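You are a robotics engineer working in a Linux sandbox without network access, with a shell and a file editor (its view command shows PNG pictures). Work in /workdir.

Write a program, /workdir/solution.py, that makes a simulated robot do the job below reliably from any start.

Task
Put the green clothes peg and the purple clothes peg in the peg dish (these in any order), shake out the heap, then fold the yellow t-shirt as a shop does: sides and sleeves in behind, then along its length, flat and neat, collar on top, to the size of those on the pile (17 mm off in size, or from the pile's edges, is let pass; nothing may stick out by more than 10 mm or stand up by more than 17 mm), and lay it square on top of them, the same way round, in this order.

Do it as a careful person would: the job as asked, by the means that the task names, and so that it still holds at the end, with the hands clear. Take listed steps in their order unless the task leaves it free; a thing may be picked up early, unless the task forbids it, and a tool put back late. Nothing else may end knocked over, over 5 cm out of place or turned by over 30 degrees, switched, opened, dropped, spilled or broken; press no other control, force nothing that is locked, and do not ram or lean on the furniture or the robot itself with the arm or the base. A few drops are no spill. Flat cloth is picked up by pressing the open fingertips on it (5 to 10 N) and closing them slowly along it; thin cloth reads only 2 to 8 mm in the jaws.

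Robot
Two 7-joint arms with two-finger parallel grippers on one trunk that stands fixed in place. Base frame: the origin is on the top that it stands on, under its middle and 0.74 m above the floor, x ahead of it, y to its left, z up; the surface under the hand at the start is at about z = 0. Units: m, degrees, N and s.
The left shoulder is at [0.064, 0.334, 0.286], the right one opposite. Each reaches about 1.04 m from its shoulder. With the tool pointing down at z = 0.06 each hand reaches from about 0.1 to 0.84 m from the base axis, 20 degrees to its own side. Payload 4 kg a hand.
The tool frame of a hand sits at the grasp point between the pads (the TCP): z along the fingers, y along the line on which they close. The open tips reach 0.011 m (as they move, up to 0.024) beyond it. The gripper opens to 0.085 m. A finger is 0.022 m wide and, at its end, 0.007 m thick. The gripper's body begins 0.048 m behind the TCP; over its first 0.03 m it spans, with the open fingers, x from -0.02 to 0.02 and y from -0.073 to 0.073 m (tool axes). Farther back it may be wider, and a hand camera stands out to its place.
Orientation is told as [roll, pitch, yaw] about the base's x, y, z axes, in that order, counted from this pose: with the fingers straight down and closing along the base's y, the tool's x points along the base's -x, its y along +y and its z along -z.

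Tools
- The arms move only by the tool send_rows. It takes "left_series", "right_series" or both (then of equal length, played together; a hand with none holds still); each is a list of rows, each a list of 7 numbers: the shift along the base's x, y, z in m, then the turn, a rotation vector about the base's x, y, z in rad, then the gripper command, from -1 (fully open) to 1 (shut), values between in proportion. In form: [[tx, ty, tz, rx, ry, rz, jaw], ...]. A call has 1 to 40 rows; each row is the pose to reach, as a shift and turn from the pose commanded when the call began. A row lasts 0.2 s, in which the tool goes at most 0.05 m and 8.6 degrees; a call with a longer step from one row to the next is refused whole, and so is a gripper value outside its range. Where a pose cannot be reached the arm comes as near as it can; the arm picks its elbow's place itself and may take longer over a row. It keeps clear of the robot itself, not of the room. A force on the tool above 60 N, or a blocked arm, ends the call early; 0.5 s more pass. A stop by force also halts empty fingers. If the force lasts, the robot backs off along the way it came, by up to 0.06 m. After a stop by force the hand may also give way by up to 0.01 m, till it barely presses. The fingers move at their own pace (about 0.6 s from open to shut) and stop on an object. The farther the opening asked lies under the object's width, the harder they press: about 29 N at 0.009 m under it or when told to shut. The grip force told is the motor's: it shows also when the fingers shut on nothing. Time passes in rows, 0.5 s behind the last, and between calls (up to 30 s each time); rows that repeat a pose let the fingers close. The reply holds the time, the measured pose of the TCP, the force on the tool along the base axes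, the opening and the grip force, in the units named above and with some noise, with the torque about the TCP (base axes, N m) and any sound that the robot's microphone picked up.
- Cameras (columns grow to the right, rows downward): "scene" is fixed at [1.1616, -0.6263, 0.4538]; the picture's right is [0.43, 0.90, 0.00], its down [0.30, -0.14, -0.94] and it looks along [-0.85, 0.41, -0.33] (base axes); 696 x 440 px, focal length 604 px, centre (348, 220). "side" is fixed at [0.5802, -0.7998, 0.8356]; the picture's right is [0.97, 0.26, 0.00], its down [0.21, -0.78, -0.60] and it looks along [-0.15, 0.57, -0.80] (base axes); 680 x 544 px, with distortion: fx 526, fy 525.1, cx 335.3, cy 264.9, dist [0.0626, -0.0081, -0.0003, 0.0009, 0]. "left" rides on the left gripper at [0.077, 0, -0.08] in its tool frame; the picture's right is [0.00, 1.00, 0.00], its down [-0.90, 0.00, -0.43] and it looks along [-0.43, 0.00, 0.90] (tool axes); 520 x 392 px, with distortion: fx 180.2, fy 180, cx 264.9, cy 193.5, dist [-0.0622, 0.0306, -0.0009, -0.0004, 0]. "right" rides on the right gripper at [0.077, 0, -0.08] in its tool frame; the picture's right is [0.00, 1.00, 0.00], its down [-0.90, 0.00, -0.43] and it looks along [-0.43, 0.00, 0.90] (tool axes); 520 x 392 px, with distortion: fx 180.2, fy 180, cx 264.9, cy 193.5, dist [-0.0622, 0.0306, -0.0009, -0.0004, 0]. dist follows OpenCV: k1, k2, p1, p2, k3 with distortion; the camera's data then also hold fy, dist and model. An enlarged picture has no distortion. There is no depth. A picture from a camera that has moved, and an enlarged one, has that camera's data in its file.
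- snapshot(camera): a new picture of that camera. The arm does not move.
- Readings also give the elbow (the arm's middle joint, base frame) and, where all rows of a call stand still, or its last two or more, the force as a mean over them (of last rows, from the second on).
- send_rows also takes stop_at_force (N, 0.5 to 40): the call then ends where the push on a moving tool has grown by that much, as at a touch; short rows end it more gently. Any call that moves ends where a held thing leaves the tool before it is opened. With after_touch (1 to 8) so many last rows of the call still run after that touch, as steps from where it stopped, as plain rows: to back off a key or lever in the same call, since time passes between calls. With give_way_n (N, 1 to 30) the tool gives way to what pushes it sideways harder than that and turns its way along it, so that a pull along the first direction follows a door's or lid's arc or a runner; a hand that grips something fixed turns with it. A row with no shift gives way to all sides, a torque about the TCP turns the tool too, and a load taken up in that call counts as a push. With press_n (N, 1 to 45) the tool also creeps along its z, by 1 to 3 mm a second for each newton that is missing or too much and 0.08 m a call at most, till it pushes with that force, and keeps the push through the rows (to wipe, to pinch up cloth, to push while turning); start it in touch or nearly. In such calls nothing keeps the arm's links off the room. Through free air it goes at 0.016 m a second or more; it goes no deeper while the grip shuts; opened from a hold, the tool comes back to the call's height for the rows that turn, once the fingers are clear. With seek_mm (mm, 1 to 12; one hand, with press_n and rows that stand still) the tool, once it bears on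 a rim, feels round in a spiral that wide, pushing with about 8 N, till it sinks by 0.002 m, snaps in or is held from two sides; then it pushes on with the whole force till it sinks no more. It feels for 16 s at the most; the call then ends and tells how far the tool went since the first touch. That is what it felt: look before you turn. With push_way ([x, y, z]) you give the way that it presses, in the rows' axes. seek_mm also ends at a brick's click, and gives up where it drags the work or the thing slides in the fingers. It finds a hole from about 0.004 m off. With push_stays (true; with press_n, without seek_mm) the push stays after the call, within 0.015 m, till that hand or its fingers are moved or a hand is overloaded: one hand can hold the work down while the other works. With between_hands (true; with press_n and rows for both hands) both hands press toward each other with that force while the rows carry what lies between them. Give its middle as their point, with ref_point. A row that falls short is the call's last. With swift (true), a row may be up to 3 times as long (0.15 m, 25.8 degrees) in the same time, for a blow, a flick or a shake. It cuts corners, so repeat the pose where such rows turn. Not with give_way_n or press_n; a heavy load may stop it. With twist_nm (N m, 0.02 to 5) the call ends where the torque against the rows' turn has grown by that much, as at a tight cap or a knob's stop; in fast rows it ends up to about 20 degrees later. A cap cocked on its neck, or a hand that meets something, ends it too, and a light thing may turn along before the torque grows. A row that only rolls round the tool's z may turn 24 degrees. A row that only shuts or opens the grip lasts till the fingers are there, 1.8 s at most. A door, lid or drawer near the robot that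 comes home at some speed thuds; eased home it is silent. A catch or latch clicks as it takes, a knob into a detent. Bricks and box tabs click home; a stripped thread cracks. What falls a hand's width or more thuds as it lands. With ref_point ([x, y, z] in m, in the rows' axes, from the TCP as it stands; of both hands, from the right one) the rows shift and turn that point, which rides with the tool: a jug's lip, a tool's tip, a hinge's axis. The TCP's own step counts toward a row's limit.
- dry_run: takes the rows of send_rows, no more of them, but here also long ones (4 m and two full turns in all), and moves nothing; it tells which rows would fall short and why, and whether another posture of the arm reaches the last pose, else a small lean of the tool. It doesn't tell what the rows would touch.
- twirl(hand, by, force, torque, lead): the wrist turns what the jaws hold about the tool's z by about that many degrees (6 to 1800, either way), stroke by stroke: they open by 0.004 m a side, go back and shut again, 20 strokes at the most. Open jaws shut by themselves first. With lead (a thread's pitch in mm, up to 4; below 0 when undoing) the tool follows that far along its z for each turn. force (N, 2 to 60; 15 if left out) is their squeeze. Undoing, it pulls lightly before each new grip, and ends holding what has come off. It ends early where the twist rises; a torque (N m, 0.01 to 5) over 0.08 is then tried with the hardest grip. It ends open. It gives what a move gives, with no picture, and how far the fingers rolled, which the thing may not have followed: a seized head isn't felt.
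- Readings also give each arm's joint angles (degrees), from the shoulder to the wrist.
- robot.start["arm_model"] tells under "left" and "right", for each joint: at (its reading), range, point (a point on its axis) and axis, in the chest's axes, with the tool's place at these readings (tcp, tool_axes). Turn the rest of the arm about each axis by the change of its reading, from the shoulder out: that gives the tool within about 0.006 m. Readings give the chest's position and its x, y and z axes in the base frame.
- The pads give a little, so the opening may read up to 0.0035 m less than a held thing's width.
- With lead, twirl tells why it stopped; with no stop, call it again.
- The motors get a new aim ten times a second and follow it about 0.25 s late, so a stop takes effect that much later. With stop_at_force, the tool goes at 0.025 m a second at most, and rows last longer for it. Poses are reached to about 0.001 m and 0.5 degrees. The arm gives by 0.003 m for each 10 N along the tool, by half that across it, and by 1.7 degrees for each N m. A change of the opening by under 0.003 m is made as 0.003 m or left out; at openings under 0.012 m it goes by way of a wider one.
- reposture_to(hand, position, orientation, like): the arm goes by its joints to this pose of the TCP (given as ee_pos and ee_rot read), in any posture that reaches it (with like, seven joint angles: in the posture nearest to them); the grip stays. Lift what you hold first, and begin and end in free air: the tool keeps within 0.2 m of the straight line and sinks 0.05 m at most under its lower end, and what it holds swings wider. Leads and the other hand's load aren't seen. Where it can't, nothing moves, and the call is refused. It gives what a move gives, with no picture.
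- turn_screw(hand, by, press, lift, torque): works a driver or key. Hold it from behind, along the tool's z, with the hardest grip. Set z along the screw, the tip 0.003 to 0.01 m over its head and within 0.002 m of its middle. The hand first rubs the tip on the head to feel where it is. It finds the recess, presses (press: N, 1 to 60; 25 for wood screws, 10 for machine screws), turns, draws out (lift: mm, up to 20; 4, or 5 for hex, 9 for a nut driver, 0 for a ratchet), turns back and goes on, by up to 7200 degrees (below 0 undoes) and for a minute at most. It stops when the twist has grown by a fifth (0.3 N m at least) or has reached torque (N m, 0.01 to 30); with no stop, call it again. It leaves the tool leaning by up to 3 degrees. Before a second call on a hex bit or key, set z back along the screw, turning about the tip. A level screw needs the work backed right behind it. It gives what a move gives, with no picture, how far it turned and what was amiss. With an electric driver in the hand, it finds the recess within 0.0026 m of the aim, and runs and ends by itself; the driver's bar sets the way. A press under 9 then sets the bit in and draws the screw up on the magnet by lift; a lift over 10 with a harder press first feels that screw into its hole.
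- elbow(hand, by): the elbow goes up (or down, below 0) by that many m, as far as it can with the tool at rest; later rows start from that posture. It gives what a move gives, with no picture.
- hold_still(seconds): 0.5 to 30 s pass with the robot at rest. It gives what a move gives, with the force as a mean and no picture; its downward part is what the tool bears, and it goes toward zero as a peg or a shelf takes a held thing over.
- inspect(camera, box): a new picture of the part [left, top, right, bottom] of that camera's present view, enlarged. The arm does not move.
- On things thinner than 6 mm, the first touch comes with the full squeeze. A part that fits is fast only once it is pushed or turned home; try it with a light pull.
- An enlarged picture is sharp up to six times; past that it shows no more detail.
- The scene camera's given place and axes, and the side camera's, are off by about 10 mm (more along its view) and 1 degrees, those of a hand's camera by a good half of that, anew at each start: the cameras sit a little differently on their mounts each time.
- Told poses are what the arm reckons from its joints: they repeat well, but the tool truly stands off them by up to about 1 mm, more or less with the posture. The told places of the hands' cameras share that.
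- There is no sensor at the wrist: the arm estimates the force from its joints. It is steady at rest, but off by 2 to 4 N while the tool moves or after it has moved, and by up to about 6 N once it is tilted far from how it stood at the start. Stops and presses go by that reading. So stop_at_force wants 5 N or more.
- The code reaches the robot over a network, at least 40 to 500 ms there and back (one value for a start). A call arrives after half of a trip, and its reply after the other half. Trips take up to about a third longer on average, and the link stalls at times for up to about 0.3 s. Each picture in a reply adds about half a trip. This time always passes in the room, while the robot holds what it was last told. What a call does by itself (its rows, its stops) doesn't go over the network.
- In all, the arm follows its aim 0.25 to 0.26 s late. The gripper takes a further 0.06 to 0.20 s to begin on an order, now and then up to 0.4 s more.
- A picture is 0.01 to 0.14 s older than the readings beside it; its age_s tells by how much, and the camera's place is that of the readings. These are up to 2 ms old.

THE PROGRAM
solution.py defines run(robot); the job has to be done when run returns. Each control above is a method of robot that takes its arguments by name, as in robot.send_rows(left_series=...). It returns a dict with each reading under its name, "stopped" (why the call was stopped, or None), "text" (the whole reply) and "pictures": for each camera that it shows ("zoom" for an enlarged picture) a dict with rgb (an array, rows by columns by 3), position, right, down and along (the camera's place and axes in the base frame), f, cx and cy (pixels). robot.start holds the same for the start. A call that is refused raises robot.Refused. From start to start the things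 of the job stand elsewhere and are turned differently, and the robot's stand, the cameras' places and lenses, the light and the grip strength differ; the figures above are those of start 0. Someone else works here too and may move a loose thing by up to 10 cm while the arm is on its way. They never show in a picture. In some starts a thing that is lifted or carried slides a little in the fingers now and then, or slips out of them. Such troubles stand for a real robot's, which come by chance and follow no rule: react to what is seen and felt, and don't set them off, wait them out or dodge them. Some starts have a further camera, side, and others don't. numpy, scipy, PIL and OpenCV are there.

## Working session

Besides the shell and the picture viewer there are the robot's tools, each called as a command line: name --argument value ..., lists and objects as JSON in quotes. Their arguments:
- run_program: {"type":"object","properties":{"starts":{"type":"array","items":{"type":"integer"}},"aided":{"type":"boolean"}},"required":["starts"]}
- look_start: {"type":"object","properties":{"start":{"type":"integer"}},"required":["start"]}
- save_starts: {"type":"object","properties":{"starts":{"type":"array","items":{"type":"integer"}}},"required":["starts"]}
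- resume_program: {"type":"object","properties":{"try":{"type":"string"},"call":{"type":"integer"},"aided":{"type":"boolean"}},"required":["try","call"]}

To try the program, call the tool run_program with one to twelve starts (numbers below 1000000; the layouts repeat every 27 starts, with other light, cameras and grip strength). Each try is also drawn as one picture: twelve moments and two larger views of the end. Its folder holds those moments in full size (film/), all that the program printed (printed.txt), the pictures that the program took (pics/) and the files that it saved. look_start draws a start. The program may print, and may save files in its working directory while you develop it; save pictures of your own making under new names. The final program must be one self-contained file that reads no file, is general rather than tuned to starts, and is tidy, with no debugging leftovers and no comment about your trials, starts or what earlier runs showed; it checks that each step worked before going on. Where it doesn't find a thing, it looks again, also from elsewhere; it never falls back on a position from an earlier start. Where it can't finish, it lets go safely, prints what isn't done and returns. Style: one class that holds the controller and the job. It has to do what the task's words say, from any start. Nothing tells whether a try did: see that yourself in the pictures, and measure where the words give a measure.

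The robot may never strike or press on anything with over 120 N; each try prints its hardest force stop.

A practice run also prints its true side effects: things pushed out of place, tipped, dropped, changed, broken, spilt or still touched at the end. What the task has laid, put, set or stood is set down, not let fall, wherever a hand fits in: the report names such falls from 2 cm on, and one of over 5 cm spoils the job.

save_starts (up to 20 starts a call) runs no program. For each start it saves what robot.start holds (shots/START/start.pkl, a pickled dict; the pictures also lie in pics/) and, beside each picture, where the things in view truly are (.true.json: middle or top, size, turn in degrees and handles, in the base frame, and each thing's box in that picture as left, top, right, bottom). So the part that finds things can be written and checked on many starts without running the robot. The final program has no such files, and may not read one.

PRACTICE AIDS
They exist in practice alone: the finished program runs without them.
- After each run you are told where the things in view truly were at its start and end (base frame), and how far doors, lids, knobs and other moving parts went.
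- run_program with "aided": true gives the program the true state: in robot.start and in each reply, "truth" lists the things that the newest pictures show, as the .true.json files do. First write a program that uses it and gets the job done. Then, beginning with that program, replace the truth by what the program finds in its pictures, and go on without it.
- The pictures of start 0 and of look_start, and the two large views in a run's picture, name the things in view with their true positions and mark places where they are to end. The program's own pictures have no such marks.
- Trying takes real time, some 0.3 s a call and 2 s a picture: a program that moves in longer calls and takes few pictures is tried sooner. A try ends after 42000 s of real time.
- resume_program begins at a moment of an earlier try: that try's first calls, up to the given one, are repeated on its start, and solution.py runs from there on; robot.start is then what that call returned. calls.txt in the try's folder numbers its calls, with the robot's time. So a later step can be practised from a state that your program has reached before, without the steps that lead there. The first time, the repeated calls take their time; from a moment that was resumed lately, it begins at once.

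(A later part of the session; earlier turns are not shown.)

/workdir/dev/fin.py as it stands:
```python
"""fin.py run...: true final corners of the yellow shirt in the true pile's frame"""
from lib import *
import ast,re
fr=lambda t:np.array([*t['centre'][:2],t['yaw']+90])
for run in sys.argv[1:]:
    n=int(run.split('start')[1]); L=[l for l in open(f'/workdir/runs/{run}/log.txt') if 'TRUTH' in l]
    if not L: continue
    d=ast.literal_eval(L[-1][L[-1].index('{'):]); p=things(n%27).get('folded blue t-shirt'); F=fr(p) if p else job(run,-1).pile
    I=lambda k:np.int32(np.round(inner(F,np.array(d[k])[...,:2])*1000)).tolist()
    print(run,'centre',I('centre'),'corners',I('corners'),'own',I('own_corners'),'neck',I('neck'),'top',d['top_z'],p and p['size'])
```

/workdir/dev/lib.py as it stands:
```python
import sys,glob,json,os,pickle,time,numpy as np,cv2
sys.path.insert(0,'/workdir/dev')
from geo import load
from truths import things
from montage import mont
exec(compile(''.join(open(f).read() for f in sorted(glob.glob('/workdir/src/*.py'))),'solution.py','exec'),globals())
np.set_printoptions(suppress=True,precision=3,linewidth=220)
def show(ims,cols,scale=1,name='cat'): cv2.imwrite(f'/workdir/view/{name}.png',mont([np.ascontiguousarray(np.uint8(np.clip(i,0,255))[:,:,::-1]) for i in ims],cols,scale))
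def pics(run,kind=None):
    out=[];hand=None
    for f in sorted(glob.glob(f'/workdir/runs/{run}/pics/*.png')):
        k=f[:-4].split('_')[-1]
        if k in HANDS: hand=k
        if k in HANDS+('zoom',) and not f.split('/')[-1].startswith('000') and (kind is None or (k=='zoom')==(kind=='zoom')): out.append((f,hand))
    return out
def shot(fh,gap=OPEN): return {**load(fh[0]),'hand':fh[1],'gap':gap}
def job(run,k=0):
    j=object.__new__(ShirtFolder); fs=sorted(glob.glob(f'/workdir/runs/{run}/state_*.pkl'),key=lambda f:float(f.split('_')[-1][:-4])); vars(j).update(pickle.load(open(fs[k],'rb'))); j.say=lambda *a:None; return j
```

```bash
cd /workdir; W=230 dev/lg 017_start47 | cut -c1-330; python3 dev/fin.py $(ls runs | grep -E '^017')
```

```text
== 017_start47
[657s t=202.8] shirt [ 0.6727 -0.222 174.142 ] body [0.1536 0.2352 0.2626] sleeves 0.2897219611944321 hem False up False [(2.84, 0.282, 0.23, 113, 99, 0.044), (2.96, 0.336, 0.248, 104, 99, 0.052)]
[660s t=202.8] lay 0.48708855137966794 [([ 0.6373, -0.3281, 162.7239]), ([ 0.4524, -0.2748, -17.2761])] [ 0.5288 -0.0462 -135. ]
[708s t=219.0] edge left 40 2.0
[710s t=219.0] edge right 40 3.0
[1088s t=233.7] span 0.48000000000000004
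[1426s t=250.3] shirt [ 0.3314 -0.2537 50.845 ] body [0.002 0.0037 0.0122] sleeves 0.015024488625944833 hem True up True [(0.37, 0.314, 0.309, 105, 96, 0.137), (2.65, 0.306, 0.274, 96, 36, 0.01)]
[1431s t=250.3] lay 3.0209057176370524 [([ 0.459 , -0.3236, 52.4818]), ([ 0.2419, -0.1447, 49.5874])] [ 0.4802 -0.2165 150. ]
[1483s t=270.6] edge left 40 2.23606797749979
[1485s t=270.6] edge right 42 2.118033988749895
[1755s t=282.0] span 0.298
[2020s t=297.6] shirt [ 0.5011 -0.2283 153.7229] body [0.0012 0.0034 0.0148] sleeves 0.014808334536785001 hem True up False [(0.33, 0.31, 0.307, 92, 98, 0.089), (2.19, 0.326, 0.313, 95, 136, 0.016)]
[2022s t=297.6] effort 0.4083118750669604 [0.442]
[2022s t=297.6] side 1.0 0.087
[2022s t=297.6] fold 0.08413543889979856 [([ 0.5451, -0.0992, 243.7229]), ([ 0.3049, 0.1112, 243.7229])]
[2059s t=313.8] edge left 41 2.23606797749979
[2061s t=313.8] edge right 39 2.23606797749979
[2304s t=328.2] follow [ 0.5007 -0.2268 153.4522] [0.0016 0.0039 0.0138] [[-152, -156, -157, -157, -224, -210], [85, 88, 89, 89, 86, 88]]
[2305s t=328.2] effort 4.970075741924312 [0.6507]
[2325s t=328.2] slide 1.7631586859582629 [ 0.5007 -0.2268 153.4522] [ 0.5576 -0.1697 153.4522]
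[2570s t=370.2] follow [ 0.5556 -0.172 153.4044] [0.0016 0.0057 0.0141] [[-154, -158, -157, -158, -231, -216], [86, 89, 90, 90, 87, 88]]
[2571s t=370.2] effort 0.0800268690206817 [0.]
[2571s t=370.2] side -1.0 -0.08605648223468793
[2571s t=370.2] fold 0.2640028352923957 [([ 0.4796, -0.284 , 63.4044]), ([ 0.1789, -0.2301, 63.4044])]
[2607s t=384.4] edge left 39 1.0
[2609s t=384.4] edge right 40 2.23606797749979
[2830s t=398.9] follow [ 0.5595 -0.1714 154.0711] [0.0015 0.0054 0.0129] [[-86, -90, -90, -89, -89, -87], [86, 88, 89, 89, 89, 88]]
[2831s t=398.9] effort 0.22787155972183104 [0.1526]
[2831s t=398.9] strip 0.0008736204552890018 0.43991341141932744 0.22891341141932744
[2831s t=398.9] fold 0.6247171988760758 [([ 0.5115, -0.2292, 154.0711]), ([ 0.5736, -0.097 , 154.0711])]
[2867s t=411.7] edge left 41 2.0
[2869s t=411.7] edge right 39 2.23606797749979
[3210s t=428.7] follow [ 0.5522 -0.158 155.7643] [0.0024 0.006 0.012 ] [[-94, -94, -94, -93, -93, -92], [96, 96, 95, 95, 96, 94]]
[3210s t=428.7] folded [-0.0945 0.2304] [0.0964 0.4414]
[3242s t=438.1] effort 102.50023008996192 [0.]
[3270s t=438.1] slide 1.2221477183339498 [ 0.5522 -0.158 155.7643] [ 0.5802 -0.0787 170.7643]
[3644s t=485.9] follow [ 0.5767 -0.087 168.8232] [0.0016 0.004 0.0112] [[-94, -94, -93, -93, -92, -92], [95, 94, 93, 92, 93, 92]]
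[3645s t=485.9] effort 1.0737697434312232 [0.]
[3646s t=485.9] packet [ 0.5767 -0.087 168.8232] [0.1898 0.2143] 2.5813025573627733
[3684s t=499.7] edge left 44 2.118033988749895
[3686s t=499.7] edge right 39 3.605551275463989
[5041s t=543.8] placed [-0.0054 0.0041 -0.0736 0.0049] False [[-90, -90, -88, -86], [93, 97, 99, 98]] [-0.0945 -0.0414] [0.0993 0.1194]
[5051s t=547.2] TROUBLE Traceback (most recent call last):
 File "solution.py", line 1485, in tidy_shirt
 return self.fold_shirt()
 ~~~~~~~~~~~~~~~^^
 File "solution.py", line 1478, in fold_shirt
 self.check_pile()
 ~~~~~~~~~~~~~~~^^
 File "solution.py", line 1416, in check_pile
 raise RuntimeError('the shirt does not lie square on the pile')
RuntimeError: the shirt does not lie square on the pile

[5235s t=582.9] shirt [ 0.2955 -0.397 234.173 ] body [0.0693 0.1509 0.2537] sleeves 0.2776218305671841 hem False up False [(2.4, 0.318, 0.296, 132, 105, 0.005), (2.57, 0.242, 0.238, 94, 87, 0.074)]
[5240s t=582.9] lay 1.1927254492084969 [([ 0.363 , -0.4657, -170.4348]), ([ 0.2129, -0.4903, 9.5652])] [ 0.5288 -0.0462 -135. ]
[5285s t=599.5] edge left 41 4.242640687119285
[5287s t=599.5] edge right 39 9.0
[5833s t=613.1] span 0.3765006888593152
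[6236s t=630.1] shirt [ 0.5495 -0.317 128.8452] body [0.0377 0.1076 0.1298] sleeves 0.12980943525636973 hem False up True [(2.12, 0.33, 0.313, 95, 102, 0.009), (3.77, 0.292, 0.206, 102, 105, 0.011)]
[6239s t=630.1] lay 0.513469624186295 [([ 0.6386, -0.2009, 175.6183]), ([ 0.2786, -0.1667, -4.3817])] [ 0.4359 -0.0103 -120. ]
[6283s t=647.5] edge left 41 2.8284271247461903
[6285s t=647.5] edge right 42 3.1622776601683795
[6469s t=658.4] span 0.42857268381496794
[6805s t=675.5] shirt [ 0.6204 -0.1019 178.1064] body [0.0345 0.0943 0.1504] sleeves 0.16027095416451478 hem False up False [(2.61, 0.306, 0.267, 114, 65, 0.012), (3.91, 0.224, 0.207, 108, 117, 0.118)]
[6809s t=675.5] lay 0.4464611199251336 [([ 0.6196, -0.124 , 145.2553]), ([ 0.3168, 0.0812, -34.7447])] [ 0.4359 -0.0103 -120. ]
[6866s t=694.4] edge left 41 2.0
[6867s t=694.4] edge right 50 4.47213595499958
[7136s t=706.7] span 0.41098550330385475
[7551s t=723.8] shirt [ 0.1622 -0.0163 334.1142] body [0.0198 0.0783 0.0877] sleeves 0.08772881713702146 hem False up False [(2.32, 0.354, 0.325, 107, 102, 0.058), (2.77, 0.252, 0.237, 106, 106, 0.088)]
[7557s t=723.8] lay 0.505321726783621 [([ 0.512 , -0.176 , 138.3265]), ([ 0.2285, 0.0827, -41.6735])] [ 0.4359 -0.0103 -120. ]
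[7632s t=746.5] edge left 38 3.0
[7634s t=746.5] edge right 38 1.7071067811865475
[7898s t=759.2] span 0.46863747414984996
[8189s t=777.2] shirt [ 0.2255 -0.0138 328.5482] body [0.0337 0.0942 0.118 ] sleeves 0.15990433681440677 hem False up False [(2.31, 0.268, 0.246, 83, 109, 0.137), (3.38, 0.324, 0.25, 109, 107, 0.006)]
[8195s t=777.2] lay 0.4483955409275554 [([ 0.4682, -0.2403, 117.6574]), ([ 0.2876, 0.0882, -62.3426])] [ 0.4359 -0.0103 -120. ]
[8243s t=797.7] edge left 50 2.8284271247461903
[8244s t=797.7] edge right 39 1.0
[8529s t=811.7] span 0.4786376300262274
[8913s t=831.8] shirt [ 0.5357 -0.0106 192.1421] body [0.023 0.103 0.1215] sleeves 0.12304152998741222 hem False up True [(2.49, 0.346, 0.285, 88, 105, 0.142), (2.99, 0.344, 0.322, 105, 128, 0.016)]
[8919s t=831.8] lay 0.5173079732950846 [([ 0.5511, -0.0856, 151.6206]), ([ 0.2085, 0.1075, -28.3794])] [ 0.4359 -0.0103 -120. ]
[8987s t=853.5] edge left 46 1.4142135623730951
[8989s t=853.5] edge right 43 6.0
[9409s t=866.0] span 0.48000000000000004
[9800s t=884.3] shirt [ 0.6155 -0.1021 170.0555] body [0.0386 0.0855 0.1032] sleeves 0.10320251851989283 hem False up True [(2.24, 0.342, 0.307, 62, 111, 0.121), (3.26, 0.344, 0.321, 111, 137, 0.013)]
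[9807s t=884.3] lay 0.4639530613893271 [([ 0.553 , -0.1837, 132.3004]), ([ 0.2784, 0.1012, -47.6996])] [ 0.4359 -0.0103 -120. ]
[9862s t=905.2] edge left 49 2.0
[9863s t=905.2] edge right 37 2.8284271247461903
[10171s t=916.8] span 0.4800000000000001
[10509s t=933.9] shirt [ 0.4633 0.0284 236.8794] body [0.0454 0.2044 0.2115] sleeves 0.2208617218144818 hem False up True [(1.79, 0.336, 0.315, 57, 108, 0.166), (2.24, 0.324, 0.294, 108, 101, 0.013)]
[10513s t=933.9] lay 0.5644273838369344 [([ 0.5711, -0.0909, -165.1228]), ([ 0.3405, -0.1544, 14.8772])] [ 0.5522 -0.0766 -150. ]
[10576s t=954.3] edge left 41 2.0
[10578s t=954.3] edge right 41 5.385164807134504
[10775s t=965.3] shirt [ 0.5651 0.0127 185.9801] body [0.0517 0.1484 0.163 ] sleeves 0.16298074792158262 hem False up True [(1.71, 0.332, 0.311, 64, 113, 0.056), (2.29, 0.318, 0.29, 113, 113, 0.01)]
[10779s t=965.3] lay 0.5595175201752356 [([ 0.5104, -0.1391, -174.957 ]), ([ 0.3438, -0.1553, 5.043 ])] [ 0.4359 -0.0103 -120. ]
[10823s t=981.6] edge left 39 1.0
[10824s t=981.6] edge right 39 3.1622776601683795
[11109s t=992.5] span 0.20315118209548907
[11533s t=1012.9] shirt [ 0.403 0.0407 262.0387] body [0.043 0.0846 0.0933] sleeves 0.1004206306510932 hem False up False [(2.98, 0.304, 0.265, 116, 138, 0.014), (3.88, 0.254, 0.25, 108, 138, 0.012)]
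[11540s t=1012.9] lay 0.4768374298649214 [([ 0.5034, -0.2545, 124.9249]), ([ 0.3324, 0.0064, -55.0751])] [ 0.4359 -0.0103 -120. ]
[11575s t=1028.5] edge left 40 2.23606797749979
[11577s t=1028.5] edge right 39 1.0
[12033s t=1040.2] span 0.328075094695496
[12493s t=1054.8] TROUBLE Traceback (most recent call last):
 File "solution.py", line 1485, in tidy_shirt
 return self.fold_shirt()
 ~~~~~~~~~~~~~~~^^
 File "solution.py", line 1469, in fold_shirt
 outline, shirt = self.spread()
 ~~~~~~~~~~~^^
 File "solution.py", line 1307, in spread
 raise RuntimeError('the shirt does not lie flat')
RuntimeError: the shirt does not lie flat

[12712s t=1096.2] shirt [ 0.2747 -0.2365 53.1848] body [0.0018 0.0131 0.0291] sleeves 0.10009038762730246 hem True up False [(0.67, 0.31, 0.305, 114, 100, 0.118), (2.46, 0.306, 0.252, 100, 84, 0.014)]
[12713s t=1096.2] lay 0.2790827399982262 [([ 0.5775, -0.1117, -176.6754]), ([ 0.1894, -0.1338, 3.3246])] [ 0.5288 -0.0462 -135. ]
[12754s t=1111.5] edge left 40 1.4142135623730951
[12756s t=1111.5] edge right 39 2.23606797749979
[13077s t=1125.4] span 0.4800000000000001
[13692s t=1143.8] shirt [ 0.391 -0.238 57.6025] body [0.0084 0.0405 0.0554] sleeves 0.05544304013505715 hem False up False [(1.42, 0.322, 0.274, 85, 101, 0.117), (2.26, 0.296, 0.274, 135, 64, 0.043)]
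[13695s t=1143.8] lay 3.1609191475692473 [([ 0.2789, -0.132 , 48.8448]), ([ 0.5405, -0.2517, 74.01 ])] [ 0.4802 -0.2165 150. ]
[13733s t=1161.2] edge left 38 2.118033988749895
[13734s t=1161.2] edge right 40 2.23606797749979
[13878s t=1172.5] span 0.29800000000000004
[14072s t=1189.0] shirt [ 0.16 -0.0453 344.8089] body [0.0013 0.0158 0.0173] sleeves 0.017297510023878273 hem True up True [(0.43, 0.312, 0.306, 95, 103, 0.147), (2.23, 0.334, 0.32, 94, 110, 0.012)]
[14076s t=1189.0] lay 3.0969097434089328 [([ 0.1491, -0.1871, -10.3445]), ([ 0.2204, 0.081 , -12.9468])] [ 0.4802 -0.2165 150. ]
[14101s t=1204.1] edge left 25 1.0
[14103s t=1204.1] edge right 41 1.0
[14219s t=1213.7] span 0.29583996590895734
[14456s t=1230.7] shirt [ 0.5247 -0.2398 150.6786] body [0.0021 0.0092 0.0178] sleeves 0.03790367719287186 hem True up False [(0.38, 0.316, 0.312, 104, 94, 0.142), (2.26, 0.296, 0.261, 94, 101, 0.022)]
[14459s t=1230.7] effort 0.18773544058061753 [0.2692]
[14459s t=1230.7] side 1.0 0.087
[14459s t=1230.7] fold 0.024018492317620613 [([ 0.5764, -0.1094, 240.6786]), ([ 0.3287, 0.0786, 240.6786])]
[14492s t=1247.9] edge left 36 2.53224755112299
[14493s t=1247.9] edge right 39 1.0
[14780s t=1262.1] follow [ 0.5253 -0.239 150.874 ] [0.0018 0.0082 0.0178] [[-155, -156, -157, -157, -201, -162], [88, 88, 86, 86, 86, 90]]
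[14781s t=1262.1] effort 1.6155982258921213 [0.]
[14806s t=1262.1] slide 1.4749939246156363 [ 0.5253 -0.239 150.874 ] [ 0.5668 -0.1914 150.874 ]
[15010s t=1307.6] follow [ 0.5662 -0.1933 151.2579] [0.0014 0.0069 0.0103] [[-156, -157, -158, -159, -222, -226], [89, 89, 87, 87, 87, 90]]
[15010s t=1307.6] effort 0.04992400455690228 [0.]
[15010s t=1307.6] side -1.0 -0.08668417705648547
[15011s t=1307.6] fold 0.23935617660338024 [([ 0.4809, -0.3015, 61.2579]), ([ 0.1747, -0.2289, 61.2579])]
[15043s t=1321.8] edge left 41 1.0
[15044s t=1321.8] edge right 38 1.7071067811865475
[15225s t=1336.3] follow [ 0.5681 -0.1954 151.3262] [0.0016 0.0069 0.0132] [[-87, -89, -89, -88, -88, -87], [89, 89, 87, 86, 87, 91]]
[15225s t=1336.3] effort 0.01797088255992073 [0.]
[15225s t=1336.3] strip 0.0016313987554223972 0.4364910215962325 0.2254910215962325
[15226s t=1336.3] fold 0.5494852561480683 [([ 0.5155, -0.2499, 151.3262]), ([ 0.5827, -0.1202, 151.3262])]
[15250s t=1349.7] edge left 41 2.23606797749979
[15251s t=1349.7] edge right 40 2.0
[15467s t=1366.4] follow [ 0.57 -0.1844 152.6372] [0.0023 0.0054 0.0095] [[-93, -93, -91, -90, -89, -89], [92, 93, 92, 91, 90, 89]]
[15467s t=1366.4] folded [-0.094 0.2287] [0.0934 0.4403]
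[15499s t=1376.5] effort 101.2516856356496 [0.]
[15532s t=1376.5] slide 1.191737152777393 [ 0.57 -0.1844 152.6372] [ 0.6017 -0.0966 167.6372]
[15797s t=1424.1] follow [ 0.599 -0.108 166.2419] [0.002 0.006 0.0088] [[-93, -93, -91, -88, -87, -88], [91, 92, 91, 90, 90, 89]]
[15798s t=1424.1] effort 1.0436693015071572 [0.]
[15798s t=1424.1] packet [ 0.599 -0.108 166.2419] [0.1861 0.2116] 2.567251754629741
[15842s t=1438.6] edge left 45 4.123105625617661
[15844s t=1438.6] edge right 46 5.0
[16735s t=1483.0] placed [ 0.0002 -0.0064 0.0101 -0.0135] True [[-85, -88, -92, -95, -98, -99], [90, 88, 88, 89, 88, 84]] [-0.0995 -0.1269] [0.0908 0.101 ]
[282s t=106.3] put_peg 2 r [0.154, -0.65, 0.015, 0.0, 0.0, 65.683, 0.024] F[-0.4, 0.1, 1.3] g0.0245 J[-35, 38, 55, 127, -52, 40, 13] SHORT stopped in row 2 (right hand): the force on the tool changed by as much as was asked; the commanded pose now lies on the row's line, as far along as the tool go [[0.154, -0.6514, 0.0602]] ['l
[321s t=120.5] put_peg 2 r [0.154, -0.651, 0.015, 0.0, 0.0, 65.496, 0.024] F[-0.6, 1.6, 1.1] g0.0235 J[-35, 37, 54, 127, -51, 39, 12] SHORT stopped in row 2 (right hand): the force on the tool changed by as much as was asked; the commanded pose now lies on the row's line, as far along as the tool go [[0.1544, -0.6508, 0.0601]] [
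[366s t=134.2] put_peg 2 r [0.154, -0.65, 0.015, 0.0, 0.0, 65.489, 0.024] F[0.3, 1.4, 3.1] g0.0245 J[-35, 37, 53, 127, -50, 39, 11] SHORT stopped in row 2 (right hand): the force on the tool changed by as much as was asked; the commanded pose now lies on the row's line, as far along as the tool go [[0.1541, -0.6504, 0.0601]] ['l
[456s t=158.0] lower_peg 1 r [0.2, -0.71, 0.02, 0.0, 0.0, 144.0, 0.0] F[-1.2, 1.1, 3.2] g0.0177 J[-48, 38, 31, 114, -33, 36, 65] SHORT stopped in row 1 (right hand): the force on the tool changed by as much as was asked; the commanded pose now lies on the row's line, as far along as the tool go [[0.1992, -0.7096, 0.0465]] ['left
[3624s t=482.9] slide 5 l [0.25, -0.025, 0.084, 0.0, 0.0, 170.764, 0.085] F[0.0, 1.3, -0.4] g0.0853 J[50, 33, -15, 113, 14, 34, -66] SHORT stopped in row 4 (left hand): the held thing left the tool; the commanded pose is now the measured one [[0.2499, -0.0245, 0.072]] ['left_joint angles: [50.8, 33.4, -15.1, 113.3, 14.4, 34.7, -
[4314s t=513.3] turn_over 11 l [0.287, -0.399, 0.244, 8.161, -20.035, 145.853, 0.0] F[0.9, -1.3, -0.6] g0.0071 J[62, 53, -36, 38, 34, 72, -50] r [0.39, -0.468, 0.244, -6.563, 11.701, 145.853, 0.0] F[-0.4, 1.0, 1.9] g0.0088 J[10, 24, 57, 95, -23, 85, 17] SHORT [[0.2865, -0.3872, 0.2754], [0.392, -0.4729, 0.2678]] ['left_joint ang
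[4411s t=515.0] turn_over 11 l [0.191, -0.539, 0.062, -4.335, -32.212, 145.853, 0.0] F[1.2, 0.4, 0.0] g0.0071 J[63, 57, -37, 41, 33, 60, -53] r [0.294, -0.609, 0.062, 14.033, 20.69, 145.853, 0.0] F[-0.8, 1.5, 1.7] g0.0088 J[0, 20, 58, 107, -27, 72, 34] SHORT [[0.2531, -0.4349, 0.2317], [0.3531, -0.5239, 0.2312]] ['left_joint ang
[4455s t=515.8] move 8 l [0.191, -0.539, 0.062, -4.335, -32.212, 145.853, 0.0] F[1.7, -2.6, -1.1] g0.0071 J[63, 57, -37, 41, 33, 60, -54] r [0.294, -0.609, 0.062, 14.033, 20.69, 145.853, 0.0] F[-1.9, 1.6, 2.0] g0.0088 J[-2, 20, 58, 109, -29, 69, 38] SHORT [[0.2524, -0.4377, 0.2303], [0.3423, -0.5395, 0.2188]] ['left_joint angles
[4562s t=517.8] release 12 l [0.237, -0.474, 0.068, 1.523, -29.961, 146.04, 0.024] F[1.7, 2.5, 0.2] g0.0241 J[63, 57, -37, 41, 33, 60, -53] r [0.327, -0.56, 0.059, -4.951, 3.389, 145.605, 0.024] F[-0.3, -0.1, -0.2] g0.0235 J[-14, 17, 43, 108, -24, 67, 34] SHORT [[0.2507, -0.4379, 0.2313], [0.3361, -0.5498, 0.2206]] ['left_joint 
[4615s t=519.4] move 11 l [0.237, -0.474, 0.068, 1.523, -29.961, 146.04, 0.024] F[0.6, 0.4, 1.3] g0.0241 J[65, 59, -37, 37, 32, 59, -53] r [0.327, -0.56, 0.059, -4.951, 3.389, 145.605, 0.024] F[-0.2, 0.5, 1.1] g0.0235 J[-9, 20, 41, 107, -13, 64, 21] SHORT [[0.2364, -0.4625, 0.2294], [0.3295, -0.5615, 0.2042]] ['left_joint angles
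[5833s t=613.1] draw_out 9 l [0.119, -0.117, 0.42, 4.261, -4.224, 45.246, 0.0] F[-1.5, -1.3, 1.5] g0.002 J[62, 22, -31, 57, 16, 95, 45] r [0.458, -0.456, 0.42, 0.0, 0.0, 225.246, 0.0] F[-1.6, 1.5, -1.3] g0.0017 J[-20, 8, -8, 71, 1, 99, 57] SHORT stopped in row 7 (right hand): the force on the tool changed by as much as was asked
[6159s t=622.6] draw_out 9 l [0.4, 0.083, 0.005, 0.0, 0.0, 45.246, 0.0] F[-2.7, -0.6, 1.2] g0.0 J[20, 41, -22, 110, 27, 33, 73] r [0.658, -0.175, 0.005, 0.0, 0.0, 225.246, 0.0] F[-0.5, 0.3, 1.5] g0.0017 J[10, 57, -8, 65, 8, 56, 26] SHORT stopped in row 9 (left hand): the held thing left the tool; the commanded pose is now the me
[6469s t=658.4] draw_out 3 l [0.058, -0.185, 0.42, -2.906, -5.25, 241.036, 0.0] F[3.0, -0.6, 2.3] g0.0027 J[95, 25, 18, 50, -11, 97, -142] r [0.474, -0.425, 0.42, 0.0, 0.0, 241.036, 0.0] F[-3.3, 3.7, -0.3] g0.0037 J[-21, 13, -12, 66, 2, 100, 70] SHORT stopped in row 3 (left hand): the force on the tool changed by as much as was 
[7136s t=706.7] draw_out 3 l [0.058, -0.185, 0.42, -3.056, -5.163, 239.377, 0.0] F[3.0, -0.2, 0.5] g0.0037 J[87, 24, 3, 51, -4, 95, -144] r [0.474, -0.425, 0.42, 0.0, 0.0, 239.377, 0.0] F[-3.0, 1.8, -0.1] g0.002 J[-18, 12, -9, 67, 2, 100, 68] SHORT stopped in row 2 (left hand): the force on the tool changed by as much as was ask
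[7898s t=759.2] draw_out 3 l [0.058, -0.185, 0.42, -2.935, -5.233, 240.718, 0.0] F[1.7, -2.3, 1.9] g0.0027 J[80, 26, -15, 48, 4, 99, -153] r [0.474, -0.425, 0.42, 0.0, 0.0, 240.718, 0.0] F[-2.5, 1.6, -0.3] g0.0027 J[-20, 16, -11, 62, 3, 101, 70] SHORT stopped in row 3 (left hand): the force on the tool changed by as much as was 
[8529s t=811.7] draw_out 3 l [0.058, -0.185, 0.42, 2.032, -8.238, 238.852, 0.0] F[0.3, -2.6, 1.5] g0.0037 J[82, 23, -16, 53, 9, 96, -154] r [0.474, -0.425, 0.42, 0.0, 0.0, 238.852, 0.0] F[-2.2, 1.4, -0.8] g0.0027 J[-16, 16, -5, 62, 1, 101, 70] SHORT stopped in row 3 (left hand): the force on the tool changed by as much as was as
[11109s t=992.5] draw_out 8 l [0.058, -0.185, 0.42, -3.048, -5.168, 239.471, 0.0] F[4.0, -1.3, 0.6] g0.0031 J[87, 29, 21, 45, -11, 91, -132] r [0.474, -0.425, 0.42, 0.0, 0.0, 239.471, 0.0] F[-2.6, 2.4, -0.2] g0.0031 J[-16, -1, -10, 83, 0, 98, 65] SHORT stopped in row 2 (right hand): the force on the tool changed by as much as wa
[12033s t=1040.2] draw_out 5 l [0.058, -0.185, 0.42, -2.847, -5.282, 241.675, 0.0] F[0.4, 2.7, 0.4] g0.0037 J[75, 28, -7, 44, -3, 97, -144] r [0.474, -0.425, 0.42, 0.0, 0.0, 241.675, 0.0] F[1.1, 1.3, -0.5] g0.0024 J[-20, 2, -13, 79, 2, 93, 69] SHORT stopped in row 1 (left hand): the force on the tool changed by as much as was as
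[14219s t=1213.7] draw_out 1 l [0.16, 0.141, 0.47, 2.473, -8.117, 61.941, 0.0] F[-2.5, 1.5, 1.3] g0.0051 J[52, -17, -3, 86, -3, 102, 60] r [0.011, -0.118, 0.47, -2.839, 7.996, 244.544, 0.0] F[1.3, 1.3, -1.0] g0.0054 J[21, -26, -32, 85, -22, 111, 3] SHORT stopped in row 1 (left hand): the force on the tool changed by as much as w
[16448s t=1456.3] release 7 l [0.173, -0.565, 0.069, -2.059, -34.925, 145.663, 0.024] F[2.6, 3.1, 3.6] g0.0241 J[75, 76, -22, 21, 13, 50, -45] r [0.277, -0.632, 0.058, 0.0, 0.0, 145.663, 0.024] F[0.8, 1.8, 1.8] g0.0245 J[-41, 29, 24, 116, -25, 42, 48] SHORT [[0.1799, -0.5442, 0.0932], [0.2786, -0.6304, 0.0921]] ['left_joint angl
017_start147 centre [102, 442] corners [[132, 272], [182, 305], [54, 611], [10, 582]] own [[160, 335], [22, 549], [71, 580], [164, 283]] neck [113, 429] top 0.486 [0.189, 0.229, 0.021]
017_start29 centre [11, -36] corners [[-72, -137], [97, -122], [98, 76], [-68, 77]] own [[0, 28], [58, 51], [-17, 25], [40, -5]] neck [-1, 93] top 0.088 [0.189, 0.229, 0.021]
017_start35 centre [4, -10] corners [[86, -102], [93, 92], [-83, 99], [-86, -103]] own [[-39, 88], [70, 56], [-35, 24], [32, 23]] neck [5, 110] top 0.086 [0.189, 0.229, 0.021]
017_start47 centre [-2, -27] corners [[-78, -126], [89, -110], [58, 93], [-100, 62]] own [[-43, 63], [36, 73], [-49, -14], [-15, -1]] neck [-12, 88] top 0.089 [0.189, 0.229, 0.021]
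017_start53 centre [2, -7] corners [[96, -94], [84, 103], [-93, 90], [-73, -106]] own [[-76, 89], [28, 93], [-50, 27], [58, 12]] neck [-5, 106] top 0.083 [0.189, 0.229, 0.021]
017_start55 centre [-2, -19] corners [[-81, -114], [89, -111], [96, 71], [-93, 76]] own [[-42, 83], [43, 82], [-50, 15], [51, 11]] neck [-7, 96] top 0.084 [0.189, 0.229, 0.021]
```

```bash
cd /workdir; for r in 55 29 35 53; do W=200 dev/lg 017_start$r | grep -v '\] edge' | cut -c1-330; done
```

```text
== 017_start55
[621s t=199.8] shirt [ 0.4548 0.3268 283.3945] body [0.0809 0.2711 0.2815] sleeves 0.28152734490971687 hem False up False [(2.87, 0.334, 0.248, 103, 101, 0.051), (3.01, 0.276, 0.229, 114, 101, 0.043)]
[630s t=199.8] lay 1.2887283308548563 [([ 0.6059, 0.2647, -171.3073]), ([0.416 , 0.232 , 8.6927])] [ 0.425 0.3468 -90. ]
[1107s t=238.2] span 0.48
[1519s t=260.7] shirt [ 0.4393 0.0646 96.0832] body [0.0026 0.0049 0.019 ] sleeves 0.024132511064856133 hem True up True [(0.46, 0.314, 0.308, 106, 101, 0.122), (2.31, 0.32, 0.28, 101, 97, 0.007)]
[1523s t=260.7] lay 3.1100935461711505 [([ 0.5784, 0.1044, 95.6508]), ([ 0.2993, 0.0789, 93.9293])] [ 0.4677 0.229 -150. ]
[1885s t=295.2] span 0.298
[2365s t=313.9] shirt [ 0.5028 0.2457 207.2059] body [0.0021 0.0058 0.0107] sleeves 0.018757152884854758 hem True up False [(0.59, 0.322, 0.318, 93, 105, 0.115), (1.77, 0.316, 0.298, 88, 128, 0.018)]
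[2367s t=313.9] effort 0.7401541642668313 [0.7843]
[2367s t=313.9] side -1.0 -0.087
[2367s t=313.9] fold 0.07035606963789819 [([ 0.5522, 0.111 , 117.2059]), ([ 0.313 , -0.094 , 117.2059])]
[3048s t=349.2] follow [ 0.5079 0.2441 206.8404] [0.0012 0.0053 0.0094] [[-88, -89, -89, -89, -88, -88], [157, 158, 159, 158, 211, 233]]
[3049s t=349.2] effort 5.071492021898569 [0.7542]
[3058s t=349.2] slide 0.7531726193277559 [ 0.5079 0.2441 206.8404] [ 0.5698 0.2208 206.8404]
[3891s t=384.1] follow [ 0.5679 0.2208 206.5187] [0.0013 0.0057 0.0113] [[-89, -89, -90, -88, -87, -89], [158, 158, 159, 158, 222, 227]]
[3892s t=384.1] effort 0.18482689744780312 [0.]
[3892s t=384.1] side 1.0 0.08535682475722553
[3892s t=384.1] fold 0.9282182065748213 [([ 0.4862, 0.335 , 296.5187]), ([ 0.1792, 0.2695, 296.5187])]
[4424s t=421.0] follow [ 0.569 0.2224 207.1712] [0.0015 0.0047 0.0131] [[-88, -89, -87, -87, -85, -88], [86, 90, 89, 87, 87, 86]]
[4424s t=421.0] effort 0.10591549038015136 [0.]
[4424s t=421.0] strip -0.0002615854665307937 0.4433374028120559 0.23233740281205592
[4425s t=421.0] fold 0.6228067460627454 [([ 0.5839, 0.148 , 207.1712]), ([ 0.5211, 0.2799, 207.1712])]
[4900s t=459.1] follow [ 0.5557 0.2126 206.6127] [0.0016 0.0054 0.0093] [[-93, -93, -94, -94, -93, -92], [92, 96, 95, 94, 93, 91]]
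[4900s t=459.1] folded [-0.095 0.2294] [0.0967 0.4433]
[4931s t=469.8] effort 0.2823499254266163 [0.0243]
[4933s t=469.8] packet [ 0.5557 0.2126 206.6127] [0.1917 0.2139] 1.7569601767843617
[6244s t=534.5] placed [-0.0003 -0.0056 0.004 -0.0089] True [[-91, -91, -92, -95, -95, -94], [86, 87, 88, 89, 89, 93]] [-0.0969 -0.1189] [0.095 0.1056]
== 017_start29
[584s t=163.9] shirt [ 0.7106 -0.1492 232.5994] body [0.0885 0.2588 0.2677] sleeves 0.2676912168076439 hem False up False [(2.82, 0.336, 0.248, 105, 100, 0.068), (2.88, 0.28, 0.23, 113, 100, 0.045)]
[598s t=163.9] lay 0.8599605825227136 [([ 0.7726, -0.2899, 152.8784]), ([ 0.5986, -0.2051, -27.1216])] [ 0.5772 0.0359 -150. ]
[1091s t=205.3] span 0.4800000000000001
[1424s t=222.2] shirt [ 0.3263 -0.1135 32.0129] body [0.0016 0.0049 0.084 ] sleeves 0.08402343498515814 hem True up True [(0.51, 0.314, 0.307, 111, 98, 0.149), (2.31, 0.33, 0.302, 98, 95, 0.007)]
[1431s t=222.2] lay 1.1191705119310484 [([ 0.4229, -0.2218, 32.1589]), ([ 0.2791, 0.017 , 27.6084])] [ 0.5221 0.0346 -135. ]
[1699s t=250.1] span 0.298
[2015s t=265.3] shirt [ 0.5954 0.0453 221.6204] body [0.0021 0.0082 0.0144] sleeves 0.030361075915995038 hem True up False [(0.27, 0.316, 0.311, 91, 83, 0.116), (2.49, 0.364, 0.342, 83, 101, 0.052)]
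[2016s t=265.3] effort 1.1948659704887334 [0.]
[2016s t=265.3] side -1.0 -0.087
[2016s t=265.3] fold 0.5642358297524607 [([ 0.6748, -0.0658, 131.6204]), ([ 0.5025, -0.3158, 131.6204])]
[2304s t=296.3] follow [ 0.5911 0.0469 222.5443] [0.0027 0.0112 0.0193] [[-81, -87, -89, -88, -88, -86], [156, 154, 159, 157, 192, 197]]
[2304s t=296.3] effort -0.07798114189721352 [0.]
[2304s t=296.3] side 1.0 0.08653149904168947
[2304s t=296.3] fold 0.05064086780184223 [([ 0.4859, 0.1363, 312.5443]), ([ 0.2221, -0.0362, 312.5443])]
[2620s t=324.1] follow [ 0.5941 0.0518 222.5029] [0.0028 0.0105 0.016 ] [[-82, -88, -90, -89, -90, -88], [87, 88, 88, 92, 91, 90]]
[2620s t=324.1] effort -0.06756196819717919 [0.]
[2620s t=324.1] strip 5.751323762779627e-05 0.4403840704913718 0.2293840704913718
[2621s t=324.1] fold 0.4675157115860733 [([ 0.6253, -0.0186, 222.5029]), ([ 0.5348, 0.0964, 222.5029])]
[2786s t=349.2] follow [ 0.5916 0.0517 222.9529] [0.0035 0.0101 0.0221] [[-86, -90, -92, -90, -90, -88], [88, 89, 93, 93, 95, 87]]
[2786s t=349.2] effort 0.5324903737031959 [0.]
[2786s t=349.2] strip 0.0010794098015389124 0.4334737980150651 0.2224737980150651
[2786s t=349.2] fold 0.4689180527056874 [([ 0.624 , -0.0179, 222.9529]), ([ 0.5276, 0.0918, 222.9529])]
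[3117s t=374.6] follow [ 0.5864 0.0571 223.9984] [0.0023 0.0055 0.0185] [[-94, -94, -95, -95, -93, -91], [98, 97, 97, 95, 94, 93]]
[3117s t=374.6] folded [-0.0957 0.2279] [0.0983 0.4418]
[3142s t=382.3] effort 1.1320686554800594 [0.]
[3143s t=382.3] packet [ 0.5864 0.0571 223.9984] [0.194 0.2139] 2.636529960077972
[4569s t=437.9] placed [-0.0155 0.0056 0.0166 -0.0142] True [[-79, -81, -80, -78, -77, -76], [99, 98, 97, 100, 102, 101]] [-0.0818 -0.1326] [0.1022 0.1003]
== 017_start35
[611s t=183.8] shirt [ 0.333 0.67 188.1521] body [0.0591 0.271 0.2785] sleeves 0.2800378555550701 hem False up False [(3.15, 0.28, 0.228, 113, 99, 0.031), (3.19, 0.284, 0.235, 134, 104, 0.037)]
[648s t=183.8] lay 5.161023530738234 [([ 0.2667, 0.7925, -93.8573]), ([ 0.2576, 0.5999, 86.1427])] [ 0.2766 0.2647 -60. ]
[648s t=183.8] fetch 0.20071495067337136 [ 0.2576 0.5999 86.1427] [ 0.0345 -0.197 ]
[1033s t=243.5] shirt [ 0.3519 0.5212 172.5663] body [0.0249 0.2625 0.2726] sleeves 0.2726114152903861 hem False up False [(2.57, 0.312, 0.268, 114, 120, 0.013), (3.67, 0.366, 0.326, 93, 114, 0.02)]
[1039s t=243.5] lay 1.108344202843945 [([ 0.2001, 0.6765, -72.0137]), ([ 0.285 , 0.418 , 107.9863])] [ 0.2766 0.2647 -60. ]
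[1507s t=282.6] span 0.4791498130921409
[1909s t=302.7] shirt [ 0.4263 -0.0019 121.8063] body [0.0025 0.1103 0.1201] sleeves 0.12007071100913305 hem True up True [(0.46, 0.312, 0.307, 106, 97, 0.155), (3.13, 0.292, 0.259, 97, 132, 0.004)]
[1912s t=302.7] lay 2.61453326020547 [([ 0.5345, 0.0937, 120.5287]), ([ 0.2937, -0.0479, 117.7395])] [ 0.2029 0.2596 -45. ]
[2126s t=329.0] span 0.298
[2425s t=344.6] shirt [ 0.1866 0.2783 314.8636] body [0.0014 0.0059 0.0186] sleeves 0.018648087167009064 hem True up False [(0.72, 0.314, 0.307, 127, 98, 0.079), (2.34, 0.322, 0.303, 95, 131, 0.004)]
[2426s t=344.6] effort 0.23935473009490363 [0.]
[2426s t=344.6] side -1.0 -0.087
[2426s t=344.6] fold 0.39492541621623906 [([ 0.3034, 0.3535, 224.8636]), ([ 0.5578, 0.2038, 224.8636])]
[2762s t=385.5] follow [ 0.177 0.277 316.6549] [0.0013 0.005 0.0107] [[-81, -88, -88, -87, -88, -86], [157, 154, 155, 160, 214, 190]]
[2762s t=385.5] effort 0.4015471867661145 [0.]
[2762s t=385.5] side 1.0 0.08701884895975232
[2763s t=385.5] fold 0.6035458875769759 [([ 0.0971, 0.1633, 406.6549]), ([ 0.2664, -0.0873, 406.6549])]
[3117s t=422.7] follow [ 0.1771 0.2781 316.1595] [0.0024 0.0055 0.0111] [[-81, -88, -90, -89, -91, -88], [85, 88, 91, 92, 91, 94]]
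[3117s t=422.7] effort 0.10500231062372288 [0.]
[3117s t=422.7] strip 0.0013337873853626419 0.44277046332058445 0.23177046332058446
[3117s t=422.7] fold 0.6717887336682894 [([ 0.2432, 0.3158, 316.1595]), ([ 0.1403, 0.2122, 316.1595])]
[3713s t=455.0] follow [ 0.1759 0.2557 318.7056] [0.0028 0.0044 0.01 ] [[-96, -95, -96, -96, -95, -93], [94, 96, 95, 94, 94, 92]]
[3713s t=455.0] folded [-0.0964 0.2295] [0.0965 0.4387]
[3742s t=463.7] effort 1.390789211085969 [0.1196]
[3760s t=463.7] slide 1.190789211085969 [ 0.1759 0.2557 318.7056] None
[3761s t=463.7] packet [ 0.1759 0.2557 318.7056] [0.1929 0.2091] 2.7702114383083867
[5145s t=539.9] placed [-0.0024 0.0026 -0.0063 0.0019] True [[-89, -93, -92, -92, -92, -91], [91, 92, 95, 97, 101, 102]] [-0.093 -0.1088] [0.1029 0.1164]
[1507s t=282.6] draw_out 6 l [0.654, 0.09, 0.42, 21.584, -1.465, 119.806, 0.0] F[-2.5, 0.0, 0.1] g0.0023 J[22, 32, -9, 40, 13, 87, 33] r [0.239, -0.15, 0.42, 0.0, 0.0, 119.806, 0.0] F[4.7, 0.7, -0.2] g0.0028 J[36, -7, -7, 88, 0, 99, -103] SHORT stopped in row 6 (right hand): the force on the tool changed by as much as was asked;
== 017_start53
[572s t=184.6] shirt [ 0.3868 0.2215 138.5895] body [0.0345 0.1103 0.2487] sleeves 0.24868658853519435 hem False up False [(2.74, 0.282, 0.229, 108, 98, 0.046), (3.1, 0.34, 0.248, 104, 98, 0.055)]
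[576s t=184.6] lay 2.853137795259893 [([ 0.3821, 0.2908, -142.3553]), ([ 0.2321, 0.17 , 37.6447])] [ 0.5543 0.2755 -165. ]
[1067s t=227.6] span 0.48000000000000004
[1438s t=247.4] shirt [ 0.4851 0.0837 108.8028] body [0.0014 0.0115 0.0696] sleeves 0.09469580120379446 hem True up True [(0.47, 0.312, 0.308, 106, 98, 0.121), (1.82, 0.31, 0.301, 113, 106, 0.01)]
[1440s t=247.4] lay 6.082069626492444 [([ 0.573 , 0.1131, 78.3494]), ([ 0.3445, 0.0677, 108.7755])] [ 0.4302 0.229 -150. ]
[1792s t=281.5] span 0.2531926120021327
[2108s t=298.3] shirt [ 0.1206 0.015 30.692 ] body [0.0274 0.0912 0.1099] sleeves 0.10985668028957872 hem True up False [(0.77, 0.312, 0.308, 97, 110, 0.047), (1.54, 0.306, 0.299, 102, 97, 0.016)]
[2110s t=298.3] lay 7.061291310585208 [([ 0.4056, 0.3247, -68.0265]), ([ 0.1659, 0.1915, -52.6621])] [ 0.4302 0.229 -150. ]
[2470s t=327.9] span 0.298
[2814s t=350.2] shirt [ 0.4501 0.2373 210.0352] body [0.0026 0.0064 0.0077] sleeves 0.034607546136541725 hem True up False [(0.42, 0.32, 0.317, 94, 97, 0.112), (2.15, 0.32, 0.304, 130, 78, 0.011)]
[2815s t=350.2] effort 5.565289513502407 [5.5607]
[2828s t=350.2] slide 3.9519494409882703 [ 0.4501 0.2373 210.0352] [ 0.5669 0.2377 180.0352]
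[3121s t=393.7] follow [ 0.5632 0.237 180.0825] [0.0025 0.0072 0.0094] [[-158, -158, -157, -158, -226, -221], [163, 161, 160, 159, 159, 158]]
[3121s t=393.7] effort 0.47054842343145864 [0.4467]
[3121s t=393.7] side -1.0 -0.087
[3122s t=393.7] fold 0.2066850456613414 [([ 0.5457, 0.099 , 90.0825]), ([ 0.2409, 0.018 , 90.0825])]
[3642s t=427.1] follow [ 0.5681 0.2347 180.1982] [0.0013 0.0037 0.0063] [[-89, -90, -88, -88, -90, -88], [161, 160, 158, 158, 168, 165]]
[3642s t=427.1] effort 12.493217371145125 [9.529]
[3652s t=427.1] slide 3.0293349327991534 [ 0.5681 0.2347 180.1982] [ 0.5545 0.1328 180.1982]
[3874s t=459.4] follow [ 0.5549 0.1345 180.0265] [0.0018 0.0048 0.0076] [[-89, -91, -89, -89, -90, -88], [163, 161, 159, 159, 233, 220]]
[3874s t=459.4] effort 1.4298302067852386 [0.1209]
[3885s t=459.4] slide 2.4812740383954974 [ 0.5549 0.1345 180.0265] None
[3885s t=459.4] side 1.0 0.0859725658806713
[3885s t=459.4] fold 0.7529840495021313 [([ 0.5382, 0.2777, 270.0265]), ([ 0.2467, 0.3539, 270.0265])]
[4405s t=500.5] follow [ 0.559 0.1348 180.0875] [0.0014 0.0026 0.006 ] [[-88, -90, -89, -90, -90, -87], [89, 89, 88, 87, 86, 88]]
[4406s t=500.5] effort 0.2569573693476448 [0.]
[4406s t=500.5] strip 0.000935333311632627 0.44073990010923336 0.22973990010923337
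[4408s t=500.5] fold 0.9009678413175141 [([ 0.5376, 0.0618, 180.0875]), ([ 0.5382, 0.2078, 180.0875])]
[4896s t=537.0] follow [ 0.5487 0.1362 179.003 ] [0.0014 0.0036 0.0068] [[-95, -94, -93, -93, -93, -92], [92, 92, 93, 93, 93, 92]]
[4896s t=537.0] folded [-0.0959 0.2252] [0.0937 0.4507]
[4929s t=547.2] effort 0.8402723451189917 [0.]
[4930s t=547.2] packet [ 0.5487 0.1362 179.003 ] [0.1895 0.2255] 2.3452922433466483
[6282s t=611.7] placed [-0.0003 -0.0015 -0.0061 0.0015] True [[-82, -83, -89, -95, -99, -105], [93, 93, 93, 93, 92, 91]] [-0.1056 -0.1092] [0.0936 0.116 ]
[1792s t=281.5] draw_out 2 l [-0.039, 0.13, 0.47, -1.099, -8.414, 127.556, 0.0] F[-0.6, -3.5, -2.0] g0.0024 J[48, -22, -29, 85, -17, 103, -30] r [0.11, -0.128, 0.47, -0.745, 5.954, 277.13, 0.0] F[-1.3, 3.3, -2.5] g0.0019 J[6, -23, -30, 85, -21, 109, 52] SHORT stopped in row 2 (right hand): the force on the tool changed by as muc
```

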